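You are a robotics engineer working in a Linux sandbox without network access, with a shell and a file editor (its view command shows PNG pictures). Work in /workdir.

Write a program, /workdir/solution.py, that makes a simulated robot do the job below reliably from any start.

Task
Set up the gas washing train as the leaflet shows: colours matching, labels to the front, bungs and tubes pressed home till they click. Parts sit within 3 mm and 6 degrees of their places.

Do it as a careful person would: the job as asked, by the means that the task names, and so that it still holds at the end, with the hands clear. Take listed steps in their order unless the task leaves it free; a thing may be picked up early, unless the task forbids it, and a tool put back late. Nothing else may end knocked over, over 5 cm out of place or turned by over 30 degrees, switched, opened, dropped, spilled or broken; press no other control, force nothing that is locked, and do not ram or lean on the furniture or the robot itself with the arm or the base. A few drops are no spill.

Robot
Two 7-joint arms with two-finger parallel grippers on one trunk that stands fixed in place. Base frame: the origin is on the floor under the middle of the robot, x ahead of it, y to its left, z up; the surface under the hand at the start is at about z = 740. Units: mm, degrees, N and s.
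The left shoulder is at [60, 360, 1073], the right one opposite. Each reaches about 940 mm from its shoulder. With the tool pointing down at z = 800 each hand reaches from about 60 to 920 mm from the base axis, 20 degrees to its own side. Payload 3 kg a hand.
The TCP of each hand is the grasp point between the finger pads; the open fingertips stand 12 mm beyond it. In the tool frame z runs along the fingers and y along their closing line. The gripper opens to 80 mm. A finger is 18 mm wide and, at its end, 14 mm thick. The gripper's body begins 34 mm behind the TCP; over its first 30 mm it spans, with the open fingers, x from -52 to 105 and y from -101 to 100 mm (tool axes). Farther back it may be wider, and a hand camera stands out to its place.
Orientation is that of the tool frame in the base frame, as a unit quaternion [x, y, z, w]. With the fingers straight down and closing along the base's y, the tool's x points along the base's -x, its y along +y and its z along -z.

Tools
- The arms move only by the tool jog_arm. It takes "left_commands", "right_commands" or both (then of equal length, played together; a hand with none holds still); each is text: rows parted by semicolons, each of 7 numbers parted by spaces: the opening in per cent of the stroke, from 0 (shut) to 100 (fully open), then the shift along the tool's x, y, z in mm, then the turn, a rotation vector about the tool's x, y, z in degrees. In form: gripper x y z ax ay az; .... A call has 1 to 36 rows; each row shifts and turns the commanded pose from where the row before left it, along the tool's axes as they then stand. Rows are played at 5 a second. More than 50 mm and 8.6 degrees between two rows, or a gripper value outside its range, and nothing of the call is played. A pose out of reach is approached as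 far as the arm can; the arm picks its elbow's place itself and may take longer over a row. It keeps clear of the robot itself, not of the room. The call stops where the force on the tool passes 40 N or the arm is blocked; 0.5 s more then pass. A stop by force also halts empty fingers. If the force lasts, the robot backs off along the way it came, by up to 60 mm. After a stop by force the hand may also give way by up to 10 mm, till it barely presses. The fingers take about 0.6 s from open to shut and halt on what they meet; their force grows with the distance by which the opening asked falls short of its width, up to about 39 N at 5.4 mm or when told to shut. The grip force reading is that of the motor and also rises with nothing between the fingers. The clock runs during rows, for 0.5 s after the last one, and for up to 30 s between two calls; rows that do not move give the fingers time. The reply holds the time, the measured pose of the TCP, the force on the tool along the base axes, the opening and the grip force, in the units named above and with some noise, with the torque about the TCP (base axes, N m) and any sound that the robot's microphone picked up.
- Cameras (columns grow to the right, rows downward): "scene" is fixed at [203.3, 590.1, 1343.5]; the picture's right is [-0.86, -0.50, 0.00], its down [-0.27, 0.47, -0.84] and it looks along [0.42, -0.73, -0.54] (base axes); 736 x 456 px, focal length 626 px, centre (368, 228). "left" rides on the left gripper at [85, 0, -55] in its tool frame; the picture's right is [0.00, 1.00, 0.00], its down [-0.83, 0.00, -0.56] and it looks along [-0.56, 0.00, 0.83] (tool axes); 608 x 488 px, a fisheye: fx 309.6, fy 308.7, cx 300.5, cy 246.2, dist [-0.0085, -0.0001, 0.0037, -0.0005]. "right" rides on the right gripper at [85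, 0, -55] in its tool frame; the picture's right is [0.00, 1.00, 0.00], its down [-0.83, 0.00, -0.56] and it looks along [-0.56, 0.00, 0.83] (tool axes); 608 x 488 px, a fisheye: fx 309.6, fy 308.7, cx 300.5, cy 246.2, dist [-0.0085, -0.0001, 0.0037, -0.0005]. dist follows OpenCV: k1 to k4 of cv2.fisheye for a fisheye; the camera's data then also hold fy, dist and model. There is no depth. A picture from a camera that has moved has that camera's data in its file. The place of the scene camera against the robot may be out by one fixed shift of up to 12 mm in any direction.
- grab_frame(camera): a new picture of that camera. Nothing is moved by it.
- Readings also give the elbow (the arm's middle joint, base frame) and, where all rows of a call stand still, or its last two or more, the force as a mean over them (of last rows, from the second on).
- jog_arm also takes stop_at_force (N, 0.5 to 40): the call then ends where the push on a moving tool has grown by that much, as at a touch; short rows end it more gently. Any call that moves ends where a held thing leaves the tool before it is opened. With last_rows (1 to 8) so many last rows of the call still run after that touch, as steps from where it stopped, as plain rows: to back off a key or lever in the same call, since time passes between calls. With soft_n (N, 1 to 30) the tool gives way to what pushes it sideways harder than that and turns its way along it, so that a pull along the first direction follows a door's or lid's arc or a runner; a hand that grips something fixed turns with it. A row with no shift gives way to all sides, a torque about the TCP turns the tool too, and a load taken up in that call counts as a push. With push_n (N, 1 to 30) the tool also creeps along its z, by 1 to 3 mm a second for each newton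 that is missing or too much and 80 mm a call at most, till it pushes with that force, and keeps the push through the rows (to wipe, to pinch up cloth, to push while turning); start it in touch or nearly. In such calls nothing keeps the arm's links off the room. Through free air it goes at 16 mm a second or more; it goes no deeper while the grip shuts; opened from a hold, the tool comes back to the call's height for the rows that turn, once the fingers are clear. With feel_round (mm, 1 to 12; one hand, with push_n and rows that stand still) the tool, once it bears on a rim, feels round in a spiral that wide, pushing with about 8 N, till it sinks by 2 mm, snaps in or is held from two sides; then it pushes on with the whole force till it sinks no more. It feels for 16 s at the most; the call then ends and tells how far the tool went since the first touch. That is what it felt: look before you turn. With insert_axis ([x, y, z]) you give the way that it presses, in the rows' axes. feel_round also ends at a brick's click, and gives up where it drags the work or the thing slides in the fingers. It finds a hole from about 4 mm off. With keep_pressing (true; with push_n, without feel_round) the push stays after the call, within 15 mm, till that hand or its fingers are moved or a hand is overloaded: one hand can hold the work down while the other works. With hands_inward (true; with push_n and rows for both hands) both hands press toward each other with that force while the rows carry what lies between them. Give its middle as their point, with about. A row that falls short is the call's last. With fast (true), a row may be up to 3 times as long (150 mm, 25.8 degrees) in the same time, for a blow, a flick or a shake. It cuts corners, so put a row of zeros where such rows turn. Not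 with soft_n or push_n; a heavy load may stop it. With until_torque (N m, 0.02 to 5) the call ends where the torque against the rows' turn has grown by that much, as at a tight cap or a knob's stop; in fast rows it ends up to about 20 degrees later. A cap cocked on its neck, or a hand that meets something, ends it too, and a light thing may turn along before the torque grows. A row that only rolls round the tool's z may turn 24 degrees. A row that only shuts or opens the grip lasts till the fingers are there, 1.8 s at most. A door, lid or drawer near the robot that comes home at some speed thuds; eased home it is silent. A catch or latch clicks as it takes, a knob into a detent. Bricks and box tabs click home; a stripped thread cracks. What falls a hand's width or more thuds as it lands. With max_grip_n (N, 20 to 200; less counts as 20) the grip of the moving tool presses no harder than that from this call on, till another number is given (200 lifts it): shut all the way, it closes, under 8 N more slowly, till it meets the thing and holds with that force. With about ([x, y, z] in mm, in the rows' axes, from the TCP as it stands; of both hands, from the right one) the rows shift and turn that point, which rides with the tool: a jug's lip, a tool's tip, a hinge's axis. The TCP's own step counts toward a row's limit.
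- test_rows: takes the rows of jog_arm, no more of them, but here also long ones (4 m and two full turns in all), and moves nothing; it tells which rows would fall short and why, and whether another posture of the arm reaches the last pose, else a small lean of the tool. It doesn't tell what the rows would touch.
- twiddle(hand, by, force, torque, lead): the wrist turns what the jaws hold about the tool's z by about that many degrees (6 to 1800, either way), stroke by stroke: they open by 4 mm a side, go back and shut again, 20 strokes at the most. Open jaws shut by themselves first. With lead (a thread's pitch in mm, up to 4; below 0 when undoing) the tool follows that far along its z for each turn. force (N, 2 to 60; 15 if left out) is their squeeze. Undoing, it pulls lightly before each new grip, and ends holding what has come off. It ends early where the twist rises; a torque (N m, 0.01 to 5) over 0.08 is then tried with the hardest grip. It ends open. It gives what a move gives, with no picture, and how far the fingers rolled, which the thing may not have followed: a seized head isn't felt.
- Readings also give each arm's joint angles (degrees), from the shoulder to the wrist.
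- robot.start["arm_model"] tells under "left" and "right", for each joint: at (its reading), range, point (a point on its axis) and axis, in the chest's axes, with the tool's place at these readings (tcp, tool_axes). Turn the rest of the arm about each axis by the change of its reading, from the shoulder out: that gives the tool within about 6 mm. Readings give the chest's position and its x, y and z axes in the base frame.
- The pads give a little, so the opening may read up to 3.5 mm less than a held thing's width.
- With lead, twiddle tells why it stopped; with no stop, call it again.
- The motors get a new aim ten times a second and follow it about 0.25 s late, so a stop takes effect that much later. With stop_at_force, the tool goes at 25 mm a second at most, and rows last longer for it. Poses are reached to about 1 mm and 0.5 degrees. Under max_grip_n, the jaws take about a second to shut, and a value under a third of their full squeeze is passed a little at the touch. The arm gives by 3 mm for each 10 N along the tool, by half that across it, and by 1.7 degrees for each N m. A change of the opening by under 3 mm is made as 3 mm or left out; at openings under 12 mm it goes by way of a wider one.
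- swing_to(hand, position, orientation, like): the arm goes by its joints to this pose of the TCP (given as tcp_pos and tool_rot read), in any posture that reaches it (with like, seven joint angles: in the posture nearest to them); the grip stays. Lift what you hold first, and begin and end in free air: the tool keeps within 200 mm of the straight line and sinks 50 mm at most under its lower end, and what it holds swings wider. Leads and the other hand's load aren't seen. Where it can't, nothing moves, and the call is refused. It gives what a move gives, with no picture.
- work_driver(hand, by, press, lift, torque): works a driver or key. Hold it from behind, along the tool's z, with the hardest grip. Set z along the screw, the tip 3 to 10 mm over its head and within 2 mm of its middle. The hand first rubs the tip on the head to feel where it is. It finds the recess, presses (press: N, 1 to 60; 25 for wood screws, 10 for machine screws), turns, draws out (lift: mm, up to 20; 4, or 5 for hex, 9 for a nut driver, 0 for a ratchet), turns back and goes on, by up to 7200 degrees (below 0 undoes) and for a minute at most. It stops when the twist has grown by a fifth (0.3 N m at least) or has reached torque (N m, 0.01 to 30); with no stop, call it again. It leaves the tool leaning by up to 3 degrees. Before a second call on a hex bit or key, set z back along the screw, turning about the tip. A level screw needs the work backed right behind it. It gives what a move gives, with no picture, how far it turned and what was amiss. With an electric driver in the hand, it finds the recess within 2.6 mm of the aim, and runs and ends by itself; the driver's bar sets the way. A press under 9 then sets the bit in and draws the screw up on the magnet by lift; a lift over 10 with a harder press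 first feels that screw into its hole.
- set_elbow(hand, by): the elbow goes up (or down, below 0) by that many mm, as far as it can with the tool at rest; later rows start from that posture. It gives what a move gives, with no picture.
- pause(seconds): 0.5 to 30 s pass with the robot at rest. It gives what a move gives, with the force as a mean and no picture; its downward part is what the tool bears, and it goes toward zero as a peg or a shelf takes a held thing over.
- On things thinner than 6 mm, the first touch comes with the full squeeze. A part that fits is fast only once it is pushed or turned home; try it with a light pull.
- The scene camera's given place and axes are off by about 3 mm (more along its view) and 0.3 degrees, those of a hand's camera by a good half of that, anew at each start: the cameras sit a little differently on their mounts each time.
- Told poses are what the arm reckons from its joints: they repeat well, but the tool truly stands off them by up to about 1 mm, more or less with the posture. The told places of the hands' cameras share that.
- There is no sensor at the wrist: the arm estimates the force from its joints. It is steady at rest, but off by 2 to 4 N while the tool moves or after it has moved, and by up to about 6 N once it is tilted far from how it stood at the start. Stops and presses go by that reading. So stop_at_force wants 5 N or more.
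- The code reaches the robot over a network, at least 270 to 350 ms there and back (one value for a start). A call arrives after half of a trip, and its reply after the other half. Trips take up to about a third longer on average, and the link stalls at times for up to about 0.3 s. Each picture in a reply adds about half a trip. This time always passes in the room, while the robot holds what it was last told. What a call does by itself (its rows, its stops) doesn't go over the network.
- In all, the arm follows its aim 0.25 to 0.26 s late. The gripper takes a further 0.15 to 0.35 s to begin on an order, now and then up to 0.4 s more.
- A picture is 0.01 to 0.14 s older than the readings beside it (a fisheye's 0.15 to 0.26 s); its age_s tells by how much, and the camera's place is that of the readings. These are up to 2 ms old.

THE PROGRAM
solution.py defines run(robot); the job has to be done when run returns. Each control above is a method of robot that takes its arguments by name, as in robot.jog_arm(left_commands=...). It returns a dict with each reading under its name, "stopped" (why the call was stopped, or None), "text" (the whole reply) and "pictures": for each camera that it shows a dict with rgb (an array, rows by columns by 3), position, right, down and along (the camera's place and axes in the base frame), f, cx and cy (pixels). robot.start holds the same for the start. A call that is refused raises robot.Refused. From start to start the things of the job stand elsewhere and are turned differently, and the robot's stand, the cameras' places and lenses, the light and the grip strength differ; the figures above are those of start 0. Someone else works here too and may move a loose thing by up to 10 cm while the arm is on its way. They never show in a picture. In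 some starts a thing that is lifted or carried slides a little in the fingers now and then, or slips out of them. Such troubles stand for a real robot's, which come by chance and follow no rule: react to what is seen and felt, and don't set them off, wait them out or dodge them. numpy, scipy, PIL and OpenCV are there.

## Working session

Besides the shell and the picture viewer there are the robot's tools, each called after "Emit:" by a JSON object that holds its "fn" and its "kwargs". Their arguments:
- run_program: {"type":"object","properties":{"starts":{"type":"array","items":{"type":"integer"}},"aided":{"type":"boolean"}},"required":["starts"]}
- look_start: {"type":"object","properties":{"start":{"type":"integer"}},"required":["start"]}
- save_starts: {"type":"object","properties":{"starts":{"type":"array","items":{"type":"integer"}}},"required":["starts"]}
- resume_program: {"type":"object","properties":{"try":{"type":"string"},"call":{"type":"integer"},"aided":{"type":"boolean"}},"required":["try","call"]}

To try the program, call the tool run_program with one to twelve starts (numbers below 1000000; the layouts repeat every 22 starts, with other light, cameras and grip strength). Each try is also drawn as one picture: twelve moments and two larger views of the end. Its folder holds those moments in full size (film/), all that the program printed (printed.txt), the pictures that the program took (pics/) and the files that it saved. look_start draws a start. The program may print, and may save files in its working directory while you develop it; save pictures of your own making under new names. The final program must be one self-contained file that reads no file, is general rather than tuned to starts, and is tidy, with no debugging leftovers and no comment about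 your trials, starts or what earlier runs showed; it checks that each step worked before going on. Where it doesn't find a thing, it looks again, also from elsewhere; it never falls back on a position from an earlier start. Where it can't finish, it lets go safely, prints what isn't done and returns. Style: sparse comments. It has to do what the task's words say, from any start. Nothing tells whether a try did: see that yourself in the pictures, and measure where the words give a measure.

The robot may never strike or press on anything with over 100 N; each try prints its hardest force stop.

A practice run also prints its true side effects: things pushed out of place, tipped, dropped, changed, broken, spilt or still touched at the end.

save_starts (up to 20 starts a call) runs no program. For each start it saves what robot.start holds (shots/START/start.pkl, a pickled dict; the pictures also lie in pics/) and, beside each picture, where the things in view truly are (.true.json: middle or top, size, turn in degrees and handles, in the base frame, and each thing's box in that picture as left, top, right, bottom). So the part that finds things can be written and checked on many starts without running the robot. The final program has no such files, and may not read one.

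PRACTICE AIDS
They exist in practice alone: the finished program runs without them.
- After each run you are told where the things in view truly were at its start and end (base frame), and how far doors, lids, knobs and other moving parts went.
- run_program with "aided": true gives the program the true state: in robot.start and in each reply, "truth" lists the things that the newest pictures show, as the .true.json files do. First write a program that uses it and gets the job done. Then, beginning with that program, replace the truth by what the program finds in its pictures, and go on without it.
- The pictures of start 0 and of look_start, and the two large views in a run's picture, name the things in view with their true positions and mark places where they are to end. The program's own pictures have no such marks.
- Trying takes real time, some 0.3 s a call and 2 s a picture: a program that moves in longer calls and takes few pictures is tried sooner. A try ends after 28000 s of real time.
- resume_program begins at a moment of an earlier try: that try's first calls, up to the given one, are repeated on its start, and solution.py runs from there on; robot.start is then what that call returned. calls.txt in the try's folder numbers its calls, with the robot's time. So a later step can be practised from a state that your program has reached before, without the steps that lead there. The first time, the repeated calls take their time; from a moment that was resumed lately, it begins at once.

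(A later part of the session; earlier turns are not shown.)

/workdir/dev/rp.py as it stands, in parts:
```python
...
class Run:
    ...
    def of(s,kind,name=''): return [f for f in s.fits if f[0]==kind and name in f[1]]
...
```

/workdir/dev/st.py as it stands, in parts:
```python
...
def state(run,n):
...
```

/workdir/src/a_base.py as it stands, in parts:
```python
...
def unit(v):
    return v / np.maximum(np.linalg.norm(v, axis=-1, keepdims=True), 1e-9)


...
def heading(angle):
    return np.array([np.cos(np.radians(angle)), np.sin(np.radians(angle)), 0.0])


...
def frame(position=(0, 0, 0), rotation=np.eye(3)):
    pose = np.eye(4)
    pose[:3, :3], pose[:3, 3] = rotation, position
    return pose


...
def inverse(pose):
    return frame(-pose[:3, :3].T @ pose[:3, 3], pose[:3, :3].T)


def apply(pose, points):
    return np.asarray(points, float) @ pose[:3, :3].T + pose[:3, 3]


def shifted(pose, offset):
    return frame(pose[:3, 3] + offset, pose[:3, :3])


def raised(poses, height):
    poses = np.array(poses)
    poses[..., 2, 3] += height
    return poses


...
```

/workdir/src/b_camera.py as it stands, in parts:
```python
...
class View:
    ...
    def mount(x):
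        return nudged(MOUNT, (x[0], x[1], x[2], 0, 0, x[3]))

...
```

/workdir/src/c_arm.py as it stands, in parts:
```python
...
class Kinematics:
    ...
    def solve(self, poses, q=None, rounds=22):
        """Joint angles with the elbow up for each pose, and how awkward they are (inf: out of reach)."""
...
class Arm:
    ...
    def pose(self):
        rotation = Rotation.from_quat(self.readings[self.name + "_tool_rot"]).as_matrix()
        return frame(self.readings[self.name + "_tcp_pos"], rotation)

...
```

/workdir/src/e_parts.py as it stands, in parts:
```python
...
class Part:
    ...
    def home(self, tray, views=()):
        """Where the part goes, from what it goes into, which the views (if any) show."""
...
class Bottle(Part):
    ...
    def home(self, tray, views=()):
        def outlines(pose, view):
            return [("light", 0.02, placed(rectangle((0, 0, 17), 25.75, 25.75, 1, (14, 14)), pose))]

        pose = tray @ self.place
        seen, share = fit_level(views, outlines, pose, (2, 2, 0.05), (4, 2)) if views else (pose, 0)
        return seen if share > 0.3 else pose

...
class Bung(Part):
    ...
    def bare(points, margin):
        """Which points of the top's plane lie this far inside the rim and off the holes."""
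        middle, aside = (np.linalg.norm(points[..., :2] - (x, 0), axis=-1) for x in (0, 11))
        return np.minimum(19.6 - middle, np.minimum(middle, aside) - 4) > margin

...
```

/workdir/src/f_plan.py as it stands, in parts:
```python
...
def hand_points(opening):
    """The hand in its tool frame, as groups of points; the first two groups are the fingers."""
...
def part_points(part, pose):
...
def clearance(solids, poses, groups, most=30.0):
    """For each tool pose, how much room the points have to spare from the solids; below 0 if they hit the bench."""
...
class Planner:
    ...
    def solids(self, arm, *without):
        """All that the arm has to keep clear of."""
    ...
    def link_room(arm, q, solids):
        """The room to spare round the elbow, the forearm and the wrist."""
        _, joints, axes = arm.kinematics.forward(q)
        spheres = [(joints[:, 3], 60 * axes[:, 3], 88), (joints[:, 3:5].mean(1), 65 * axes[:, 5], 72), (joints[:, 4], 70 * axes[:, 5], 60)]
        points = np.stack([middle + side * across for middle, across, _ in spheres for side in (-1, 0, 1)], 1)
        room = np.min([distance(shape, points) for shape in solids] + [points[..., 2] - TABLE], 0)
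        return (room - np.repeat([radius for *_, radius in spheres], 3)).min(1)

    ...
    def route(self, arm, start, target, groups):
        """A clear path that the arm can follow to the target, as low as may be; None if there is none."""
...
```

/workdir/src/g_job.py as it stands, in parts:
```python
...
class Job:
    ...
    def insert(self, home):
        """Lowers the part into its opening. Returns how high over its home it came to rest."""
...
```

```bash
cd /workdir && cat src/g_job.py
```

```text
# ---------------------------------------------------------------- the job

SURVEY = ((480, 330, 0), (480, 90, 0), (660, 70, 0), (660, 330, 0), (790, 290, -80), (780, 110, -130), (600, 330, -125))
TRIES = ((0, 0), (1.4, 0), (-1.4, 0), (0, 1.3), (0, -1.3), (0, 0), (2.7, 0), (-2.7, 0), (1.4, 1.4), (1.4, -1.4))


class Trouble(Exception):
    pass


class Job:
    def __init__(self, robot):
        readings = dict(robot.start)
        self.arms = [Arm(robot, name, readings) for name in HANDS]
        self.parts = parts_list()
        self.bench = self.planner = None
        self.held = self.way_back = None

    # ---- moving and looking

    def outline(self, arm):
        """The points of the hand and of what it holds."""
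        load = part_points(self.held.part, inverse(self.held.grasp)) if self.held and self.held.arm is arm else []
        return hand_points(max(arm.width, arm.opening)) + load

    def sweep(self, arm, path):
        """Plays a path through free air; with a load in short stretches, to check on it."""
        solids = self.planner.solids(arm) if self.planner else [solid((600, -740, 1000), (900, 200, 900))]
        stretch = 4 if self.held else len(path)
        for first in range(0, len(path), stretch):
            stopped = arm.sweep(path[first:first + stretch], lambda q: Planner.link_room(arm, q, solids))
            self.check_hold(stopped)
            if stopped:
                raise Trouble("the arm was stopped on its way")

    def travel(self, arm, target):
        path = self.planner.route(arm, arm.aim, target, self.outline(arm))
        if path is None:
            raise Trouble("no clear way")
        self.sweep(arm, path)
        if gap(arm.pose, target)[0] > 6:
            raise Trouble("the arm fell short")

    def park(self, arms):
        for arm in arms:
            if gap(arm.pose, parked(arm))[0] > 10:
                self.travel(arm, parked(arm))

    def look(self, arm, pose):
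        """Pictures from both sides of a tool pose, or from higher up where there is no room."""
        across = unit(pose[:3, 1] * (1, 1, 0))
        across *= 1 if across @ (arm.aim - pose)[:3, 3] > 0 else -1
        solids, views = self.planner.solids(arm), []
        for side in (1, -1):
            poses = np.array([shifted(pose, side * reach * across + rise * Z)
                              for reach, rise in ((38, 0), (38, 25), (20, 0), (38, 55), (20, 55), (0, 0))])
            free = (clearance(solids, poses, self.outline(arm)) > 5) & np.isfinite(self.planner.arm_cost(arm, poses, solids))
            self.travel(arm, poses[free.argmax()] if free.any() else pose)
            views.append(arm.view())
        return views

    def survey(self, inward):
        """Takes pictures of the whole bench from high above it with both hands."""
        views = []
        for arm in self.arms:
            pictures, arm.opening = [], 80.0
            poses = [frame((x - inward, arm.side * (y - inward), 990), tool_rotation(arm.side * yaw)) for x, y, yaw in SURVEY]
            for pose in poses + [parked(arm)]:
                with contextlib.suppress(Trouble):
                    self.sweep(arm, between(arm.aim, pose, 45))
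                pictures += [arm.picture()] if len(pictures) < len(poses) else []
            if self.bench is None:
                arm.mount, arm.balance = calibrate_mount(pictures[:3], arm.width), white_balance(pictures[:2])
            views += [arm.view(picture) for picture in pictures]
        return views

    def search(self):
        """Finds the bench's fittings and all loose parts anew; looks from elsewhere too while any is missing."""
        views = []
        for inward in (0, 45):
            views += self.survey(inward)
            self.bench = Bench(views, self.bench and self.bench.tray)
            for part in self.parts:
                if not part.done:
                    part.pose = part.find(views, self.bench)
            if all(part.pose is not None for part in self.parts):
                break
        self.bench.note_clutter(views, self.parts)
        self.planner = Planner(self.arms, self.bench, self.parts)

    def begin(self):
        for arm in self.arms:
            arm.move(parked(arm), 45)
        self.search()

    # ---- taking hold

    def locate(self, part, views, shift):
        pose, share = part.refit(views, self.bench)
        if share < 0.25 or part.shown(views[-1], pose) < 0.18 or gap(pose, part.pose)[0] > shift:
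            raise Trouble(f"the {part.name} isn't where it was")
        part.pose = pose

    def take(self, move):
        arm, part, grasp = move.arm, move.part, move.grasp
        self.park(other for other in self.arms if other is not arm)
        arm.opening = 80.0
        views = self.look(arm, shifted(above(part.pose @ grasp), -part.pose[:3, :3] @ grasp[:3, 3] * (1, 1, 0)))
        self.locate(part, views, 30)
        if not self.planner.still_free(move):
            return False
        arm.grip(move.width + move.slack)
        self.travel(arm, above(part.pose @ grasp))
        arm.move(backed(part.pose @ grasp), 12)
        views.append(arm.view())
        self.locate(part, views, 5)
        if arm.move(part.pose @ grasp, 4, stop_at_force=9):
            if gap(arm.pose, part.pose @ grasp)[0] > 3:
                raise Trouble(f"the hand met something at the {part.name}")
            arm.play([raised(arm.aim, 1)])
        miss = inverse(part.pose @ grasp) @ arm.pose
        grasp = nudged(grasp, np.r_[miss[:3, 3], rotvec(miss[:3, :3])] * (1, 0, 1, 0, 1, 0))  # the pads centre the part
        arm.grip(0)
        if not max(move.width - 8, 2) < arm.width < move.width + 5:
            raise Trouble(f"the fingers missed the {part.name}")
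        way_out = [frame(shift) @ arm.aim for shift in [0 * Z] + self.planner.way_out(part)]
        self.held, part.pose = move._replace(grasp=grasp, width=arm.width), None
        self.way_back = [tool @ inverse(grasp) for tool in way_out[::-1]]
        stopped = arm.play(through(way_out, 5), stop_at_force=14)
        self.check_hold(stopped)
        if stopped:
            raise Trouble(f"the {part.name} doesn't come free")
        return True

    def check_hold(self, stopped=None):
        held = self.held
        if held and ("left the tool" in (stopped or "") or abs(held.arm.width - held.width) > held.part.give):
            held.arm.rest()
            if held.arm.width < 2:
                self.held = None
                raise Trouble(f"the {held.part.name} slipped out")
            self.held = held._replace(width=held.arm.width)
            raise Trouble(f"the {held.part.name} slid in the fingers")

    def check_grasp(self, views, more=lambda pose, view: [], least=0.0):
        """Measures how the part sits in the fingers; a change of less than least is taken for noise."""
        held, views = self.held, [view.moved(self.held.arm.mount) for view in views]
        grasp, share = held.part.fit_held(views, held.grasp, more)
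        if share < 0.4 and isinstance(held.part, Tube):
            slid = max((held.part.fit_held(views, raised(held.grasp, slide), more) for slide in (4, 8, 13)), key=lambda fit: fit[1])
            grasp, share = slid if slid[1] > share + 0.12 else (grasp, share)
        change = gap(grasp, held.grasp)[0]
        if share < 0.2 or not isinstance(held.part, Tube) and (share < 0.5 or change > 6):
            raise Trouble(f"the {held.part.name} slid in the fingers")
        if share > 0.3 and change > least:
            self.held = held._replace(grasp=grasp)

    def let_go(self, pose):
        arm, part = self.held.arm, self.held.part
        opening, self.held, part.pose = self.held.width + 11, None, pose
        arm.grip(opening)
        arm.play(between(arm.aim, backed(arm.aim), 6) + between(backed(arm.aim), above(arm.aim), 20))

    # ---- putting down and fitting

    def lower(self, arm, home, bottom, catches, force=7):
        """Goes down to a height over the tool pose home, slowly where a touch is due. Returns the height reached."""
        top = height = arm.pose[2, 3] - home[2, 3]
        path = []
        while height > bottom:
            height -= 1.2 if any(-3 < height - catch < 6 for catch in catches) else 4
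            path.append(raised(arm.aim, height - top))
        self.check_hold(arm.play(path, stop_at_force=force))
        return arm.pose[2, 3] - home[2, 3]

    def put_down(self):
        arm, part, goal = self.held.arm, self.held.part, self.held.goal
        self.travel(arm, raised(goal @ self.held.grasp, 25))
        self.lower(arm, goal @ self.held.grasp, -8, (0,))
        part.shifts += 1
        self.let_go(goal)

    def seat(self, views):
        """Where the held part goes, as these views show it."""
        arm, part, goal = self.held.arm, self.held.part, self.held.goal
        others = [shape for p in self.parts if p.done and isinstance(p, Tube) for shape in p.solids_at(p.pose)]
        to_part = inverse(self.held.grasp @ arm.mount)
        home = part.home(self.bench.tray, [view.without(part.solids_at(view.pose @ to_part) + others) for view in views])
        return frame(home[:3, 3], (goal if part.round else home)[:3, :3])

    def sight_tip(self, home):
        """Holds a tube's tip in front of the bung's bare top, and measures both in one picture."""
        arm, part, bung = self.held.arm, self.held.part, self.held.part.seats[-1][0]
        tool = raised(home @ self.held.grasp, part.catches[0] + 12)
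        eye, tip = apply(tool, arm.mount[:3, 3]), apply(raised(home, part.catches[0] + 12), part.tip)
        behind = eye + (tip - eye) * (eye[2] - bung.pose[2, 3]) / (eye[2] - tip[2])
        spots = apply(bung.pose, [r * heading(a) for r in (11, 13) for a in range(0, 360, 15)])
        trails = spots[:, None] + np.arange(-3, 13, 1.5)[:, None] * unit((behind - eye) * (1, 1, 0))
        poses = np.array([shifted(tool, spot - behind) for spot in spots])
        room = clearance(self.planner.solids(arm), poses, self.outline(arm))
        score = (bung.bare(apply(inverse(bung.pose), trails), 3.5) * np.linspace(2, 1, trails.shape[1])).sum(1)
        self.travel(arm, poses[np.argmax(score + 2 * np.minimum(room, 4))])
        view = arm.view()
        top = arm.mount @ inverse(view.pose) @ bung.pose
        for with_end in (False, True):
            self.check_grasp([view], functools.partial(part.tip_outlines, top=top, with_end=with_end))
        return self.seat([view])

    def line_up(self, beyond, aside):
        """Brings the held part just over its opening, or a little off it as the camera sees it. Returns its home."""
        arm, part, goal = self.held.arm, self.held.part, self.held.goal
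        views = self.look(arm, raised(goal @ self.held.grasp, part.hover))
        self.check_grasp(views)
        home = self.seat(views)
        if isinstance(part, Tube):
            for _ in range(3):
                before, home = self.held.grasp, self.sight_tip(home)
                if np.linalg.norm(apply(inverse(before), part.tip) - apply(inverse(self.held.grasp), part.tip)) < 4:
                    break
        else:
            self.travel(arm, raised(home @ self.held.grasp, part.catches[0] + 11))
            self.check_grasp([arm.view()], least=2.5)
        sight = unit((apply(home, part.tip) - apply(home @ self.held.grasp, arm.mount[:3, 3])) * (1, 1, 0))
        tool = raised(shifted(home, beyond * sight + aside * np.cross(Z, sight)) @ self.held.grasp, part.catches[0] + 6)
        arm.move(tool, 6)
        arm.settle(tool, apply(inverse(self.held.grasp), part.tip))
        return home

    def insert(self, home):
        """Lowers the part into its opening. Returns how high over its home it came to rest."""
        arm, part = self.held.arm, self.held.part
        tool = home @ self.held.grasp
        height = self.lower(arm, tool, -1.5, part.catches + (0,))
        if height > 6 and isinstance(part, Bottle):
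            arm.rest(5, push_n=10, feel_round=4, insert_axis=(-arm.aim[2, :3]).tolist())
        if height > 3 and (isinstance(part, Bottle) or part.round or part.entered < height < part.catches[0] - 8):
            height = self.lower(arm, tool, -1.5, part.catches + (0,), 12)
        return height

    @staticmethod
    def press(arm, unloaded, most, firm=0):
        """Presses down till it clicks and the force is firm. Returns whether it clicked, and the height reached."""
        start = arm.aim
        while arm.force[2] - unloaded[2] < (firm if "snap" in arm.heard else most) and gap(start, arm.aim)[0] < 55:
            if arm.move(raised(arm.aim, -1.4), 0.7):
                break
        lowest = arm.pose[2, 3]
        arm.move(raised(arm.aim, max(arm.force[2] - unloaded[2], 0) / 2.6), 3)
        return "snap" in arm.heard, lowest

    def push_home(self, arm, part, home):
        """Presses the part down with the shut fingertips. Returns whether it clicked, and how high it stays."""
        arm.grip(0)
        arm.heard, start = "", part.pose[2, 3] - home[2, 3] + 14
        for spot in part.crown:
            tool = self.planner.touching(arm, part, home @ frame(spot))
            self.travel(arm, raised(tool, start))
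            unloaded = arm.force
            self.lower(arm, tool, -4, part.catches + (1,))
            clicked, lowest = self.press(arm, unloaded, 33, part.firm)
            arm.move(raised(tool, start), 6)
            if clicked:
                break
        arm.move(raised(arm.aim, HOVER), 20)
        return clicked, lowest - tool[2, 3]

    def fit(self):
        arm, part = self.held.arm, self.held.part
        for offset in TRIES:
            home = self.line_up(*part.leeway * np.array(offset))
            arm.heard, unloaded = "", arm.force
            height = self.insert(home)
            if height < part.entered:
                break
            arm.move(raised(arm.aim, part.catches[0] + 15 - height), 4, stop_at_force=14)
        else:
            raise Trouble(f"the {part.name} doesn't go in")
        clicked = isinstance(part, Bottle) or not part.firm and self.press(arm, unloaded, 30)[0]
        self.let_go(home if clicked else raised(home, height))
        if not clicked:
            clicked, height = self.push_home(arm, part, home)
        part.done = clicked or height < 6
        part.pose = home if part.done else raised(home, height)
        if not clicked:
            print(f"The {part.name} didn't click.")

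    # ---- the whole job

    def put_back(self):
        """Takes the held part back the way it came, with room for how far it may have slid; else sets it down below."""
        arm, way = self.held.arm, [pose @ self.held.grasp for pose in self.way_back]
        if min(gap(arm.pose, pose)[0] for pose in through(way, 2)) > 4:
            self.held = self.held._replace(grasp=raised(self.held.grasp, 30))
            try:
                arm.move(raised(arm.aim, 35), 5, stop_at_force=14)
                self.travel(arm, raised(way[0], 30))
            except Trouble:
                way = [frame((*arm.aim[:2, 3], way[-1][2, 3]), arm.aim[:3, :3])]
        if self.held:
            ahead = [pose for pose in way if pose[2, 3] < arm.aim[2, 3] + 1]
            arm.play(through([arm.aim] + ahead + [raised(way[-1], -3)], 2.5), stop_at_force=8)
            self.let_go(None)

    def clear_away(self, arm):
        """Puts down what the hand holds and takes it out of the way."""
        if self.held:
            self.put_back()
        for _ in range(3):
            with contextlib.suppress(Trouble):
                if gap(arm.pose, parked(arm))[0] > 10:
                    arm.grip(max(arm.width + 10, arm.opening))
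                    arm.move(above(arm.aim), 8, stop_at_force=14)
                return self.park([arm])
        return None

    def carry_out(self, move):
        try:
            if self.take(move):
                self.fit() if move.fitting else self.put_down()
        except Trouble as trouble:
            print(f"{trouble}: looking again.")
            for arm in sorted(self.arms, key=lambda arm: arm is not move.arm):
                self.clear_away(arm)
            self.search()

    def work(self):
        self.begin()
        for part in self.parts[1:]:
            for _ in range(4):
                move = part.pose is not None and not part.shifts and self.planner.early_move(part)
                if not move:
                    break
                self.carry_out(move)
        for part in 2 * self.parts:
            for _ in range(6):
                due = not part.done and part.pose is not None and all(seat.done for seat, _ in part.seats)
                move = due and self.planner.next_move(part)
                if not move:
                    break
                self.carry_out(move)
        for part in self.parts:
            if not part.done:
                print(f"The {part.name} isn't in place.")
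        for arm in self.arms:
            self.clear_away(arm)


def run(robot):
    Job(robot).work()
```

```bash
cd /workdir && cat dev/hook.py && cat lg ov resume build
```

```text
import pickle, json, traceback, time as _time
NAMES={'red bottle':'generator bottle','blue bottle':'wash bottle','yellow bottle':'trap bottle'}
def _f(x):
    if isinstance(x,np.ndarray) and x.shape==(4,4): return f'[{x[0,3]:.1f} {x[1,3]:.1f} {x[2,3]:.1f} y{bearing(x[:,0] if lean(x)<45 or lean(x)>135 else x[:,2]):.1f} l{lean(x):.1f}]'
    if isinstance(x,np.ndarray): return str(np.round(x,1).tolist())
    if isinstance(x,float): return f'{x:.2f}'
    return str(x)
class Proxy:
    def __init__(s, robot):
        s.r=robot; s.Refused=robot.Refused; s.k=0; s.start=robot.start; s.n=0; s.truth={}; s.log=open('log.txt','w'); s.views=[]; s.fits=[]; s.fresh=[]; s.moved=[]; s.states={}
        for t in s.start.get('truth',[]): s.truth[t['name']]=t
    def __getattr__(s,name):
        f=getattr(s.r,name)
        def g(**k):
            try: r=f(**k)
            except s.Refused as e: s.say('REFUSED',name,e); raise
            s.n+=1
            s.fresh=[t['name'] for t in r.get('truth',[])]
            for t in r.get('truth',[]): s.truth[t['name']]=t
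            h='left' if 'left_commands' in k or k.get('hand')=='left' else 'right'
            if name=='grab_frame': s.log.write(f"{s.n} pic {k['camera']}\n"); r['pictures'][k['camera']]['n']=s.n; r['pictures'][k['camera']]['k']=s.k; s.k+=1
            else:
                o=' '.join(f'{a[:4]}={b}' for a,b in k.items() if not a.endswith('commands') and a not in ('hand','position','orientation','like','insert_axis'))
                s.log.write(f"{s.n} t{r.get('clock')} {name[:3]} {h[0]} {o} p{r.get(h+'_tcp_pos')} w{r.get(h+'_width')} F{r.get(h+'_contact_force')} q{[round(x) for x in r.get(h+'_joint angles',[])]} {(r.get('stopped') or '')[:110]} {r.get('heard') or ''}\n")
            if 'feel_round' in k: s.say('feel',[l for l in r['text'].split('\n') if 'feel' in l or 'felt' in l or 'touch' in l][:2])
            s.log.flush()
            return r
        return g
    def say(s,*a):
        s.log.write(f'#{s.n} '+' '.join(map(_f,a))+'\n'); s.log.flush()
    def tr(s,n):
        n=NAMES.get(n,n); t=s.truth.get(n); return f"T{'' if n in s.fresh else '(old)'}{[int(c) for c in t['centre']]} y{t['yaw']:.0f} l{t['tilt']}" if t else ''
    def close(s):
        pickle.dump((s.views,s.fits),open('rec.pkl','wb')); pickle.dump(s.states,open('states.pkl','wb'))
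def instrument(R):
    def wrap_(cls,name,after):
        f=cls.__dict__[name]
        def g(self,*a,**k):
            r=f(self,*a,**k); after(self,r,*a); return r
        setattr(cls,name,g)
    view0=Arm.view
    def view(self,picture=None):
        picture=picture or self.picture(); v=view0(self,picture); v.id=len(R.views)
        R.views.append(dict(pic={a:b for a,b in picture.items() if a!='rgb'},pose=v.pose,opening=v.opening,balance=self.balance,hand=self.name,mount=self.mount,truth={n:R.truth[n] for n in R.fresh})); return v
    Arm.view=view
    def refit(p,r,views,bench):
        R.fits.append(('refit',p.name,[v.id for v in views],p.pose,r)); R.say('refit',p.name,len(views),r[0],r[1],float(p.shown(views[-1],r[0])),R.tr(p.name))
    for c in (Part,Funnel): wrap_(c,'refit',refit)
    def held(p,r,views,grasp,more=None):
        R.fits.append(('held',p.name,[v.id for v in views],grasp,r,[(s.name,s.pose) for s,x in p.seats])); d=inverse(r[0])@grasp
        R.say('held',p.name,len(views),np.r_[d[:3,3],rotvec(d[:3,:3])],'tip',apply(inverse(r[0]),p.tip)-apply(inverse(grasp),p.tip),r[1])
    wrap_(Part,'fit_held',held)
    def home(p,r,tray,views=()):
        if len(views): R.fits.append(('home',p.name,[v.id for v in views],tray,r,[(s.name,s.pose) for s,x in p.seats])); R.say('home',p.name,r,'vs tray',(r-tray@p.place)[:2,3])
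    for c in (Part,Bottle): wrap_(c,'home',home)
    wrap_(Job,'lower',lambda j,r,*a: R.say('lower',float(r)))
    pr=Job.press
    def press(arm,*a):
        r=pr(arm,*a); R.say('press',r[0],float(r[1]),arm.heard.split()); return r
    Job.press=staticmethod(press)
    co=Job.carry_out
    def carry_out(j,m):
        R.say('=== MOVE',m.part.name,m.arm.name,'fit' if m.fitting else 'aside',float(m.cost),'tool',m.part.pose@m.grasp,'to',m.goal@m.grasp,f'cpu{_time.process_time():.0f}')
        R.states[R.n]=pickle.dumps(dict(bench={a:b for a,b in j.bench.__dict__.items() if a not in('grid','covered')},parts=[(p.pose,p.done,p.shifts) for p in j.parts],arms=[{a:(b.__dict__ if a=='kinematics' else b) for a,b in x.__dict__.items() if a not in('robot','readings')} for x in j.arms],readings={a:b for a,b in j.arms[0].readings.items() if a not in('pictures','truth')}))
        return co(j,m)
    Job.carry_out=carry_out
    T0=Trouble.__init__
    def ti(self,*a): R.say('!!! TROUBLE',*a); T0(self,*a)
    Trouble.__init__=ti
_run=run
def run(robot):
    global R; R=Proxy(robot); instrument(R); R.n=globals().get('FIRST',0)
    try: _run(R)
    except Exception as e: R.say(traceback.format_exc()); print("" if type(e).__name__=="_Stop" else traceback.format_exc()[-400:])
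    finally: R.close()
#!/bin/bash
# ./lg RUN FROM TO [width] : log lines for calls FROM..TO without pictures and joints
awk -v a=$2 -v b=$3 '{n=$1; sub("#","",n)} n+0>=a && n+0<=b && $2!="pic"' /workdir/runs/$1*/log.txt | sed -E 's/ t[0-9.]+ / /; s/stopped in row ([0-9]+) \((left|right) hand\): /STOP\1 /; s/the force on the tool changed by as much.*/force/; s/, /,/g' | if [ -z "$Q" ]; then sed -E 's/ q\[[^]]*\]//'; else cat; fi | cut -c1-${4:-150}
#!/bin/bash
# ./ov RUN... : the moves of a run in brief
for r in "$@"; do for d in /workdir/runs/$r*; do echo -n "== ${d##*/}"; grep -E "MOVE|TROUBLE|^#[0-9]+ (lower|press|DROP)" $d/log.txt | sed -E 's/ tool .*//; s/=== MOVE //; s/ (left|right) / /; s/ tube//; s/thistle //; s/!!! TROUBLE/!!/; s/(red|blue|yellow) (bo|bu|li)[a-z]*/\1\2/; s/red/r/; s/blue/b/; s/yellow/y/; s/funnel/fun/; s/drying/dry/' | awk '{ if ($2=="lower") printf(" %.0f", $3); else if ($2=="DROP") printf(" DROP"); else if ($2=="press") printf(" P%s",substr($3,1,1)); else if ($2=="!!") {printf(" !%s-%s-%s",substr($1,2),$(NF-1),$NF)} else printf(" |%s %s%s",substr($1,2),$2,($3=="fit"?"":">"))}' | cut -c1-${W:-700}; echo; done; done
#!/bin/bash
# ./resume RUN CALL [devfiles]: builds a solution that carries on from the state logged at that call
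cd /workdir
python3 - "$1" "$2" > /tmp/res.py <<'P'
import sys,glob,pickle,base64
st=pickle.load(open(glob.glob(f'runs/{sys.argv[1]}*')[0]+'/states.pkl','rb'))[int(sys.argv[2])]
print(f'''
import base64
FIRST={sys.argv[2]}
_S=pickle.loads(base64.b64decode({base64.b64encode(st)!r}))
def _arm(self,robot,name,readings):
    readings.update({{a:b for a,b in _S['readings'].items() if a not in robot.start}})
    self.__dict__=dict(_S['arms'][HANDS.index(name)],robot=robot,readings=readings)
    k=Kinematics.__new__(Kinematics); k.__dict__=self.kinematics; self.kinematics=k
Arm.__init__=_arm
def _begin(self):
    self.bench=Bench.__new__(Bench); self.bench.__dict__=_S['bench']
    for p,s in zip(self.parts,_S['parts']): p.pose,p.done,p.shifts=s
    self.planner=Planner(self.arms,self.bench,self.parts)
Job.begin=_begin
''')
P
shift; shift
./build dev/hook.py /tmp/res.py "$@"
#!/bin/bash
cd /workdir
cat src/*.py > solution.py
for f in "$@"; do cat $f >> solution.py; done
python3 -m py_compile solution.py && wc -l solution.py
```

```bash
cd /workdir && ./lg 024_start65 215 250 200; ls runs/024_start65; cat dev/rp.py dev/st.py
```

```text
215 jog l  p[635.7,-30.4,847.1] w37.2 F[-1.3,2.3,10.8]  
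216 jog l  p[635.8,-30.7,847.4] w37.2 F[-1.9,2.7,12.7]  
217 jog l  p[636.1,-30.7,847.3] w37.2 F[-3.8,4.1,16.9]  
218 jog l  p[636.3,-30.7,847.3] w37.2 F[-4.3,4.5,18.5]  
219 jog l  p[636.2,-30.7,847.2] w37.2 F[-3.5,5.2,20.0]  
220 jog l  p[636.0,-30.5,846.1] w37.2 F[-3.4,5.8,21.3]  snap
221 jog l  p[636.0,-30.3,846.2] w37.2 F[-0.3,1.6,7.3]  
#221 press True 846.10 ['snap']
222 jog l  p[636.0,-30.2,846.1] w45.3 F[0.5,-0.3,0.4]  
223 jog l  p[634.7,-30.6,917.2] w45.3 F[1.8,0.4,0.0]  
#223 === MOVE blue link tube left fit 3.53 tool [796.0 141.6 858.0 y-88.7 l180.0] to [635.3 99.7 876.0 y-90.7 l180.0] cpu51
224 jog l  p[758.5,140.7,933.2] w80.0 F[2.8,-1.1,0.0]  
226 jog l  p[816.7,141.7,933.3] w80.0 F[1.0,0.0,0.4]  
#227 refit blue link tube 2 [794.8 142.0 856.0 y-90.1 l0.0] 0.62 0.85 T[794,142,805] y-90 l0
228 jog l  p[816.7,141.5,932.9] w27.9 F[0.9,0.3,0.3]  
229 jog l  p[795.5,141.8,932.8] w27.9 F[2.3,0.0,-0.6]  
230 jog l  p[794.7,141.6,883.2] w27.9 F[0.5,-1.0,0.6]  
#231 refit blue link tube 3 [794.7 141.8 856.0 y-89.8 l0.0] 0.56 0.64 T[794,142,805] y-90 l0
232 jog l stop=9 p[794.8,141.8,857.2] w27.9 F[1.4,0.3,-0.2]  
233 jog l  p[795.0,141.8,857.5] w10.5 F[1.5,0.0,-0.6]  
234 jog l stop=14 p[794.4,141.6,949.9] w10.5 F[0.0,0.2,-0.6]  
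235 jog l  p[697.3,108.5,966.6] w10.5 F[0.5,0.2,0.1]  
236 jog l  p[673.1,99.1,971.4] w10.5 F[0.9,0.4,0.3]  
238 jog l  p[635.2,99.0,971.2] w10.5 F[2.1,0.2,0.6]  
#239 held blue link tube 2 [-0.3,-0.0,0.1,-1.1,0.3,-0.3] tip [0.2,1.9,-0.1] 0.60
#239 home blue link tube [635.9 99.6 874.0 y-90.4 l0.0] vs tray [-1.0,0.1]
#239 !!! TROUBLE no clear way
240 jog l stop=14 p[635.3,99.2,1006.4] w10.5 F[1.1,0.3,0.9]  
241 jog l  p[741.2,127.1,989.9] w10.5 F[0.2,-0.8,0.2]  
242 jog l  p[794.8,142.0,980.3] w10.5 F[0.7,-0.1,0.0]  
243 jog l stop=8 p[796.3,142.4,935.6] w10.5 F[0.8,-1.0,1.0] STOP22 force
244 jog l  p[796.4,142.5,935.5] w21.7 F[0.8,-0.9,0.5]  
245 jog l  p[795.0,142.1,1010.3] w21.7 F[1.2,0.3,0.3]  
246 jog l  p[795.1,142.0,1010.3] w31.6 F[1.2,0.1,0.3]  
247 jog l stop=14 p[794.7,141.7,1085.5] w31.6 F[-0.4,-0.6,0.7]  
248 jog l  p[440.2,349.5,1099.1] w31.6 F[0.7,-1.4,0.6]  
249 swi l  p[440.2,350.1,1099.7] w31.6 F[1.5,-0.8,0.9]  
250 jog l  p[480.1,330.3,990.5] w80.0 F[0.8,-0.3,1.2]  
calls.txt
film
film.png
log.txt
pics
printed.txt
rec.pkl
solution.py
states.pkl
import sys,pickle,glob; sys.path.insert(0,'/workdir/dev')
from sv import *
class Run:
    def __init__(s,name):
        s.dir=glob.glob(f'/workdir/runs/{name}*')[0]; s.V,s.fits=pickle.load(open(s.dir+'/rec.pkl','rb')); s.pics=sorted((f for f in glob.glob(s.dir+'/pics/*.png') if '/000_' not in f),key=lambda f:int(f.split('/')[-1].split('_')[0])); s.parts={p.name:p for p in parts_list()}
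    def view(s,i,tool=False):
        d=s.V[i]; pic=dict(d['pic']); pic['rgb']=cv2.imread(s.pics[pic['k']])[:,:,::-1]
        v=View(pic,d['pose'],d['opening'],d['balance'],d['hand'],d['mount']); v.n=pic['n']; v.mount=d['mount']; v.truth=d['truth']
        return v.moved(d['mount']) if tool else v
    def of(s,kind,name=''): return [f for f in s.fits if f[0]==kind and name in f[1]]
def over(v,lines,half=110,k=2,gain=1.3,centre=None,reach=2):
    pts=np.concatenate([l[2][0] for l in lines]); px=v.project(pts)
    c=(px.min(0)+px.max(0))/2 if centre is None else np.array(centre)
    im=cv2.warpAffine(bgr(v.rgb*(0.6+0.4*v.free[...,None]),gain),np.array([[k,0,half*k-k*c[0]],[0,k,half*k-k*c[1]]],float),(int(2*half*k),)*2,flags=cv2.INTER_CUBIC)
    for name,floor,o in lines:
        at,nrm,good,seen=find_edges(v,name,o,reach,floor); p0=v.project(o[0]); ok=good&(np.abs(((p0-at)*nrm).sum(1))<0.9)
        for p,g,sn in zip(p0,ok,seen): cv2.circle(im,tuple(((p-c+half)*k*16).astype(int)),16,(0,255,0) if g else (255,0,255) if sn else (90,90,90),-1,cv2.LINE_AA,4)
    return im
def surveys(r):
    """index lists of the survey views of a run"""
    z=[abs((d['pose']@inverse(d['mount']))[2,3]-990)<3 and lean(d['pose']@inverse(d['mount']))>178 and d['opening']>78 for d in r.V]
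    out=[];i=0
    while i+14<=len(z):
        if all(z[i:i+14]): out.append(list(range(i,i+14))); i+=14
        else: i+=1
    return out
def crop(v,p,half=60,k=2.5,gain=1.3):
    c=v.project([p])[0]
    return cv2.warpAffine(bgr(v.rgb,gain),np.array([[k,0,half*k-k*c[0]],[0,k,half*k-k*c[1]]],float),(int(2*half*k),)*2,flags=cv2.INTER_CUBIC)
import sys,pickle,glob; sys.path.insert(0,'/workdir/dev')
from sv import *
np.set_printoptions(precision=1,suppress=True,linewidth=150)
def state(run,n):
    S=pickle.loads(pickle.load(open(glob.glob(f'/workdir/runs/{run}*')[0]+'/states.pkl','rb'))[n])
    b=Bench.__new__(Bench); b.__dict__=S['bench']; parts=parts_list()
    for p,s in zip(parts,S['parts']): p.pose,p.done,p.shifts=s
    arms=[]
    for d in S['arms']:
        a=Arm.__new__(Arm); a.__dict__=dict(d,readings=S['readings']); k=Kinematics.__new__(Kinematics); k.__dict__=a.kinematics; a.kinematics=k; arms.append(a)
    return Planner(arms,b,parts)
```

```bash
cd /workdir && export OMP_NUM_THREADS=1 OPENBLAS_NUM_THREADS=1; cat > /tmp/a.py <<'E'
import sys; sys.path.insert(0,'/workdir/dev')
from st import *
from rp import *
P=state('024_start65',223)
r=Run('024_start65')
for p in P.parts: print(p.name,p.done,None if p.pose is None else p.pose[:3,3])
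print('clutter',[(c[0][:3,3],c[1]) for c in P.bench.clutter])
link=P.parts[6]; arm=P.arms[0]
f=[f for f in r.of('held','blue link')][0]
grasp=f[4][0]; home=[f for f in r.of('home','blue link')][0][4]
print(grasp,home)
link.pose=None
out=hand_points(10.5)+part_points(link,inverse(grasp))
start=frame((635.2,99,971.2),(home@grasp)[:3,:3])
part=link; bung=part.seats[-1][0]
tool = raised(home @ grasp, part.catches[0] + 12)
eye, tip = apply(tool, arm.mount[:3, 3]), apply(raised(home, part.catches[0] + 12), part.tip)
behind = eye + (tip - eye) * (eye[2] - bung.pose[2, 3]) / (eye[2] - tip[2])
spots = apply(bung.pose, [r * heading(a) for r in (11, 13) for a in range(0, 360, 15)])
trails = spots[:, None] + np.arange(-3, 13, 1.5)[:, None] * unit((behind - eye) * (1, 1, 0))
poses = np.array([shifted(tool, spot - behind) for spot in spots])
room = clearance(P.solids(arm), poses, out)
score = (bung.bare(apply(inverse(bung.pose), trails), 3.5) * np.linspace(2, 1, trails.shape[1])).sum(1)
k=np.argmax(score + 2 * np.minimum(room, 4)); print(room, poses[k])
print(arm.kinematics.solve([start,poses[k]]))
print(P.link_room(arm,arm.kinematics.solve([start,poses[k]])[0],P.solids(arm)))
print(P.route(arm,start,poses[k],out))
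E
python3 /tmp/a.py; Q=1 ./lg 024_start65 234 239 200
```

```text
red bottle True [635.8 150.2 746. ]
blue bottle True [634.8  60.2 746. ]
yellow bottle True [635.2 -30.3 746. ]
red bung True [635.8 150.2 844. ]
blue bung True [634.8  60.2 844. ]
yellow bung True [635.2 -30.3 844. ]
blue link tube False [796.  141.6 856. ]
yellow link tube False [795.2 -28.  856. ]
thistle funnel False [ 776.7 -315.   750.1]
drying tube False [795.8 221.3 826. ]
clutter [(array([685.5, 516. , 740. ]), array([64.5, 45. , 65. ])), (array([813., 519., 740.]), array([42., 39., 15.])), (array([ 963., -474.,  740.]), array([27., 39., 45.])), (array([ 979.5, -328.5,  740. ]), array([46.5, 22.5, 45. ]))]
[[ 1.  -0.  -0.   0.4]
 [-0.  -1.   0.  -0. ]
 [-0.  -0.  -1.   1.3]
 [ 0.   0.   0.   1. ]] [[ -0.    1.    0.  635.9]
 [ -1.   -0.    0.   99.6]
 [  0.    0.    1.  874. ]
 [  0.    0.    0.    1. ]]
[6.5 6.5 6.5 6.5 6.5 6.5 6.5 6.5 6.5 6.5 6.5 6.5 6.5 6.5 6.5 6.5 6.5 6.5 6.5 6.5 6.5 6.5 6.5 6.5 6.5 6.5 6.5 6.5 6.5 6.5 6.5 6.5 6.5 6.5 6.5 6.5 6.5
 6.5 6.5 6.5 6.5 6.5 6.5 6.5 6.5 6.5 6.5 6.5] [[ -0.   -1.    0.  642.6]
 [ -1.    0.    0.   88.1]
 [ -0.   -0.   -1.  965.3]
 [  0.    0.    0.    1. ]]
(array([[ 25. ,  19.8,  -0.5, 107.3,  -0.7,  52.1, 114. ],
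       [ 26.3,  22. ,  -1.2, 104.7,  -0.3,  52.3, 114. ]]), array([inf, inf]))
[251.7 241.6]
None
234 jog l stop=14 p[794.4,141.6,949.9] w10.5 F[0.0,0.2,-0.6] q[22,49,-9,63,7,69,104]  
235 jog l  p[697.3,108.5,966.6] w10.5 F[0.5,0.2,0.1] q[29,30,-9,92,6,58,108]  
236 jog l  p[673.1,99.1,971.4] w10.5 F[0.9,0.4,0.3] q[31,26,-9,98,5,56,109]  
238 jog l  p[635.2,99.0,971.2] w10.5 F[2.1,0.2,0.6] q[33,20,-9,106,4,54,111]  
#239 held blue link tube 2 [-0.3,-0.0,0.1,-1.1,0.3,-0.3] tip [0.2,1.9,-0.1] 0.60
#239 home blue link tube [635.9 99.6 874.0 y-90.4 l0.0] vs tray [-1.0,0.1]
#239 !!! TROUBLE no clear way
```

```bash
cd /workdir && ./lg 024_start62 96 108 170; grep -n "MOVE thistle" runs/024_start62/log.txt | head -3; grep -h "TROUBLE.*slipped" runs/02[0-4]*/log.txt | wc -l; for d in runs/01[5-9]* runs/02[0-4]*; do grep -H -B3 "TROUBLE.*slipped" $d/log.txt 2>/dev/null | grep -v " pic " | grep -E "left the tool|TROUBLE" | sed -E 's/ q\[[^]]*\]//; s/\/log.txt//; s/stopped in row//' | cut -c1-150; done
```

```text
#96 refit yellow bottle 2 [551.3 288.0 740.0 y-82.4 l0.0] 0.74 0.90 T[552,288,782] y-83 l0
97 jog l  p[546.1,326.2,871.5] w65.9 F[0.7,-1.1,-1.5]  
98 jog l  p[550.9,288.2,871.4] w65.9 F[1.2,-0.7,-0.7]  
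99 jog l  p[551.5,288.6,821.8] w65.9 F[0.9,-0.2,-0.9]  
#100 refit yellow bottle 3 [551.4 287.9 740.0 y-82.6 l0.0] 0.73 0.76 T[552,288,782] y-83 l0
101 jog l stop=9 p[551.1,287.5,796.7] w65.9 F[0.6,-0.5,0.0]  
102 jog l  p[551.1,287.5,795.8] w49.9 F[0.0,-1.0,0.1]  
103 jog l stop=14 p[551.2,287.3,829.5] w49.9 F[0.6,-0.5,-1.9]  
104 jog l  p[554.4,257.3,904.8] w49.9 F[0.6,-1.5,-0.7]  
105 jog l  p[567.8,144.2,904.4] w0.0 F[1.2,-0.2,-0.3] STOP4 the held thing left the tool; the commanded pose is now the measured one 
106 jog l  p[567.8,144.2,904.5] w0.0 F[1.2,-0.3,-0.4]  
#106 !!! TROUBLE the yellow bottle slipped out
107 jog l  p[567.8,144.2,904.5] w9.9 F[1.3,-0.2,-0.4]  
108 jog l stop=14 p[567.8,143.8,979.7] w9.9 F[0.9,-0.8,-1.8]  
347:#297 === MOVE thistle funnel left fit 4.93 tool [583.6 301.6 759.8 y80.3 l141.7] to [588.4 148.2 909.8 y155.8 l133.0] cpu60
432:#378 === MOVE thistle funnel left fit 4.73 tool [583.2 301.6 759.8 y80.0 l141.7] to [588.4 148.2 909.8 y155.8 l133.0] cpu74
514:#456 === MOVE thistle funnel left fit 4.71 tool [583.1 301.6 759.8 y80.0 l141.7] to [588.4 148.2 909.8 y155.8 l133.0] cpu86
6
runs/020_start48-#395 !!! TROUBLE the arm was stopped on its way
runs/020_start48-396 t748.0 jog l  p[558.8, 107.1, 978.3] w0.0 F[-2.9, 1.2, -2.8]  5 (left hand): the held thing left the tool; the commanded pose is 
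runs/020_start48:#396 !!! TROUBLE the thistle funnel slipped out
runs/022_start51-#95 !!! TROUBLE the arm was stopped on its way
runs/022_start51:#97 !!! TROUBLE the yellow bottle slipped out
runs/022_start51-249 t497.2 jog r  p[712.0, -222.9, 838.0] w0.0 F[1.2, -1.3, 2.0]  8 (right hand): the held thing left the tool; the commanded pose is
runs/022_start51:#249 !!! TROUBLE the thistle funnel slipped out
runs/023_start58-196 t371.3 jog r  p[471.5, 120.3, 902.9] w9.9 F[-0.1, 2.0, 0.2]  4 (right hand): the held thing left the tool; the commanded pose is 
runs/023_start58:#197 !!! TROUBLE the yellow bottle slipped out
runs/024_start60-212 t396.3 jog r  p[592.3, -196.6, 874.0] w0.0 F[0.2, -0.4, 1.6]  1 (right hand): the held thing left the tool; the commanded pose is
runs/024_start60:#212 !!! TROUBLE the blue bung slipped out
runs/024_start62-105 t202.1 jog l  p[567.8, 144.2, 904.4] w0.0 F[1.2, -0.2, -0.3]  4 (left hand): the held thing left the tool; the commanded pose is 
runs/024_start62:#106 !!! TROUBLE the yellow bottle slipped out
```

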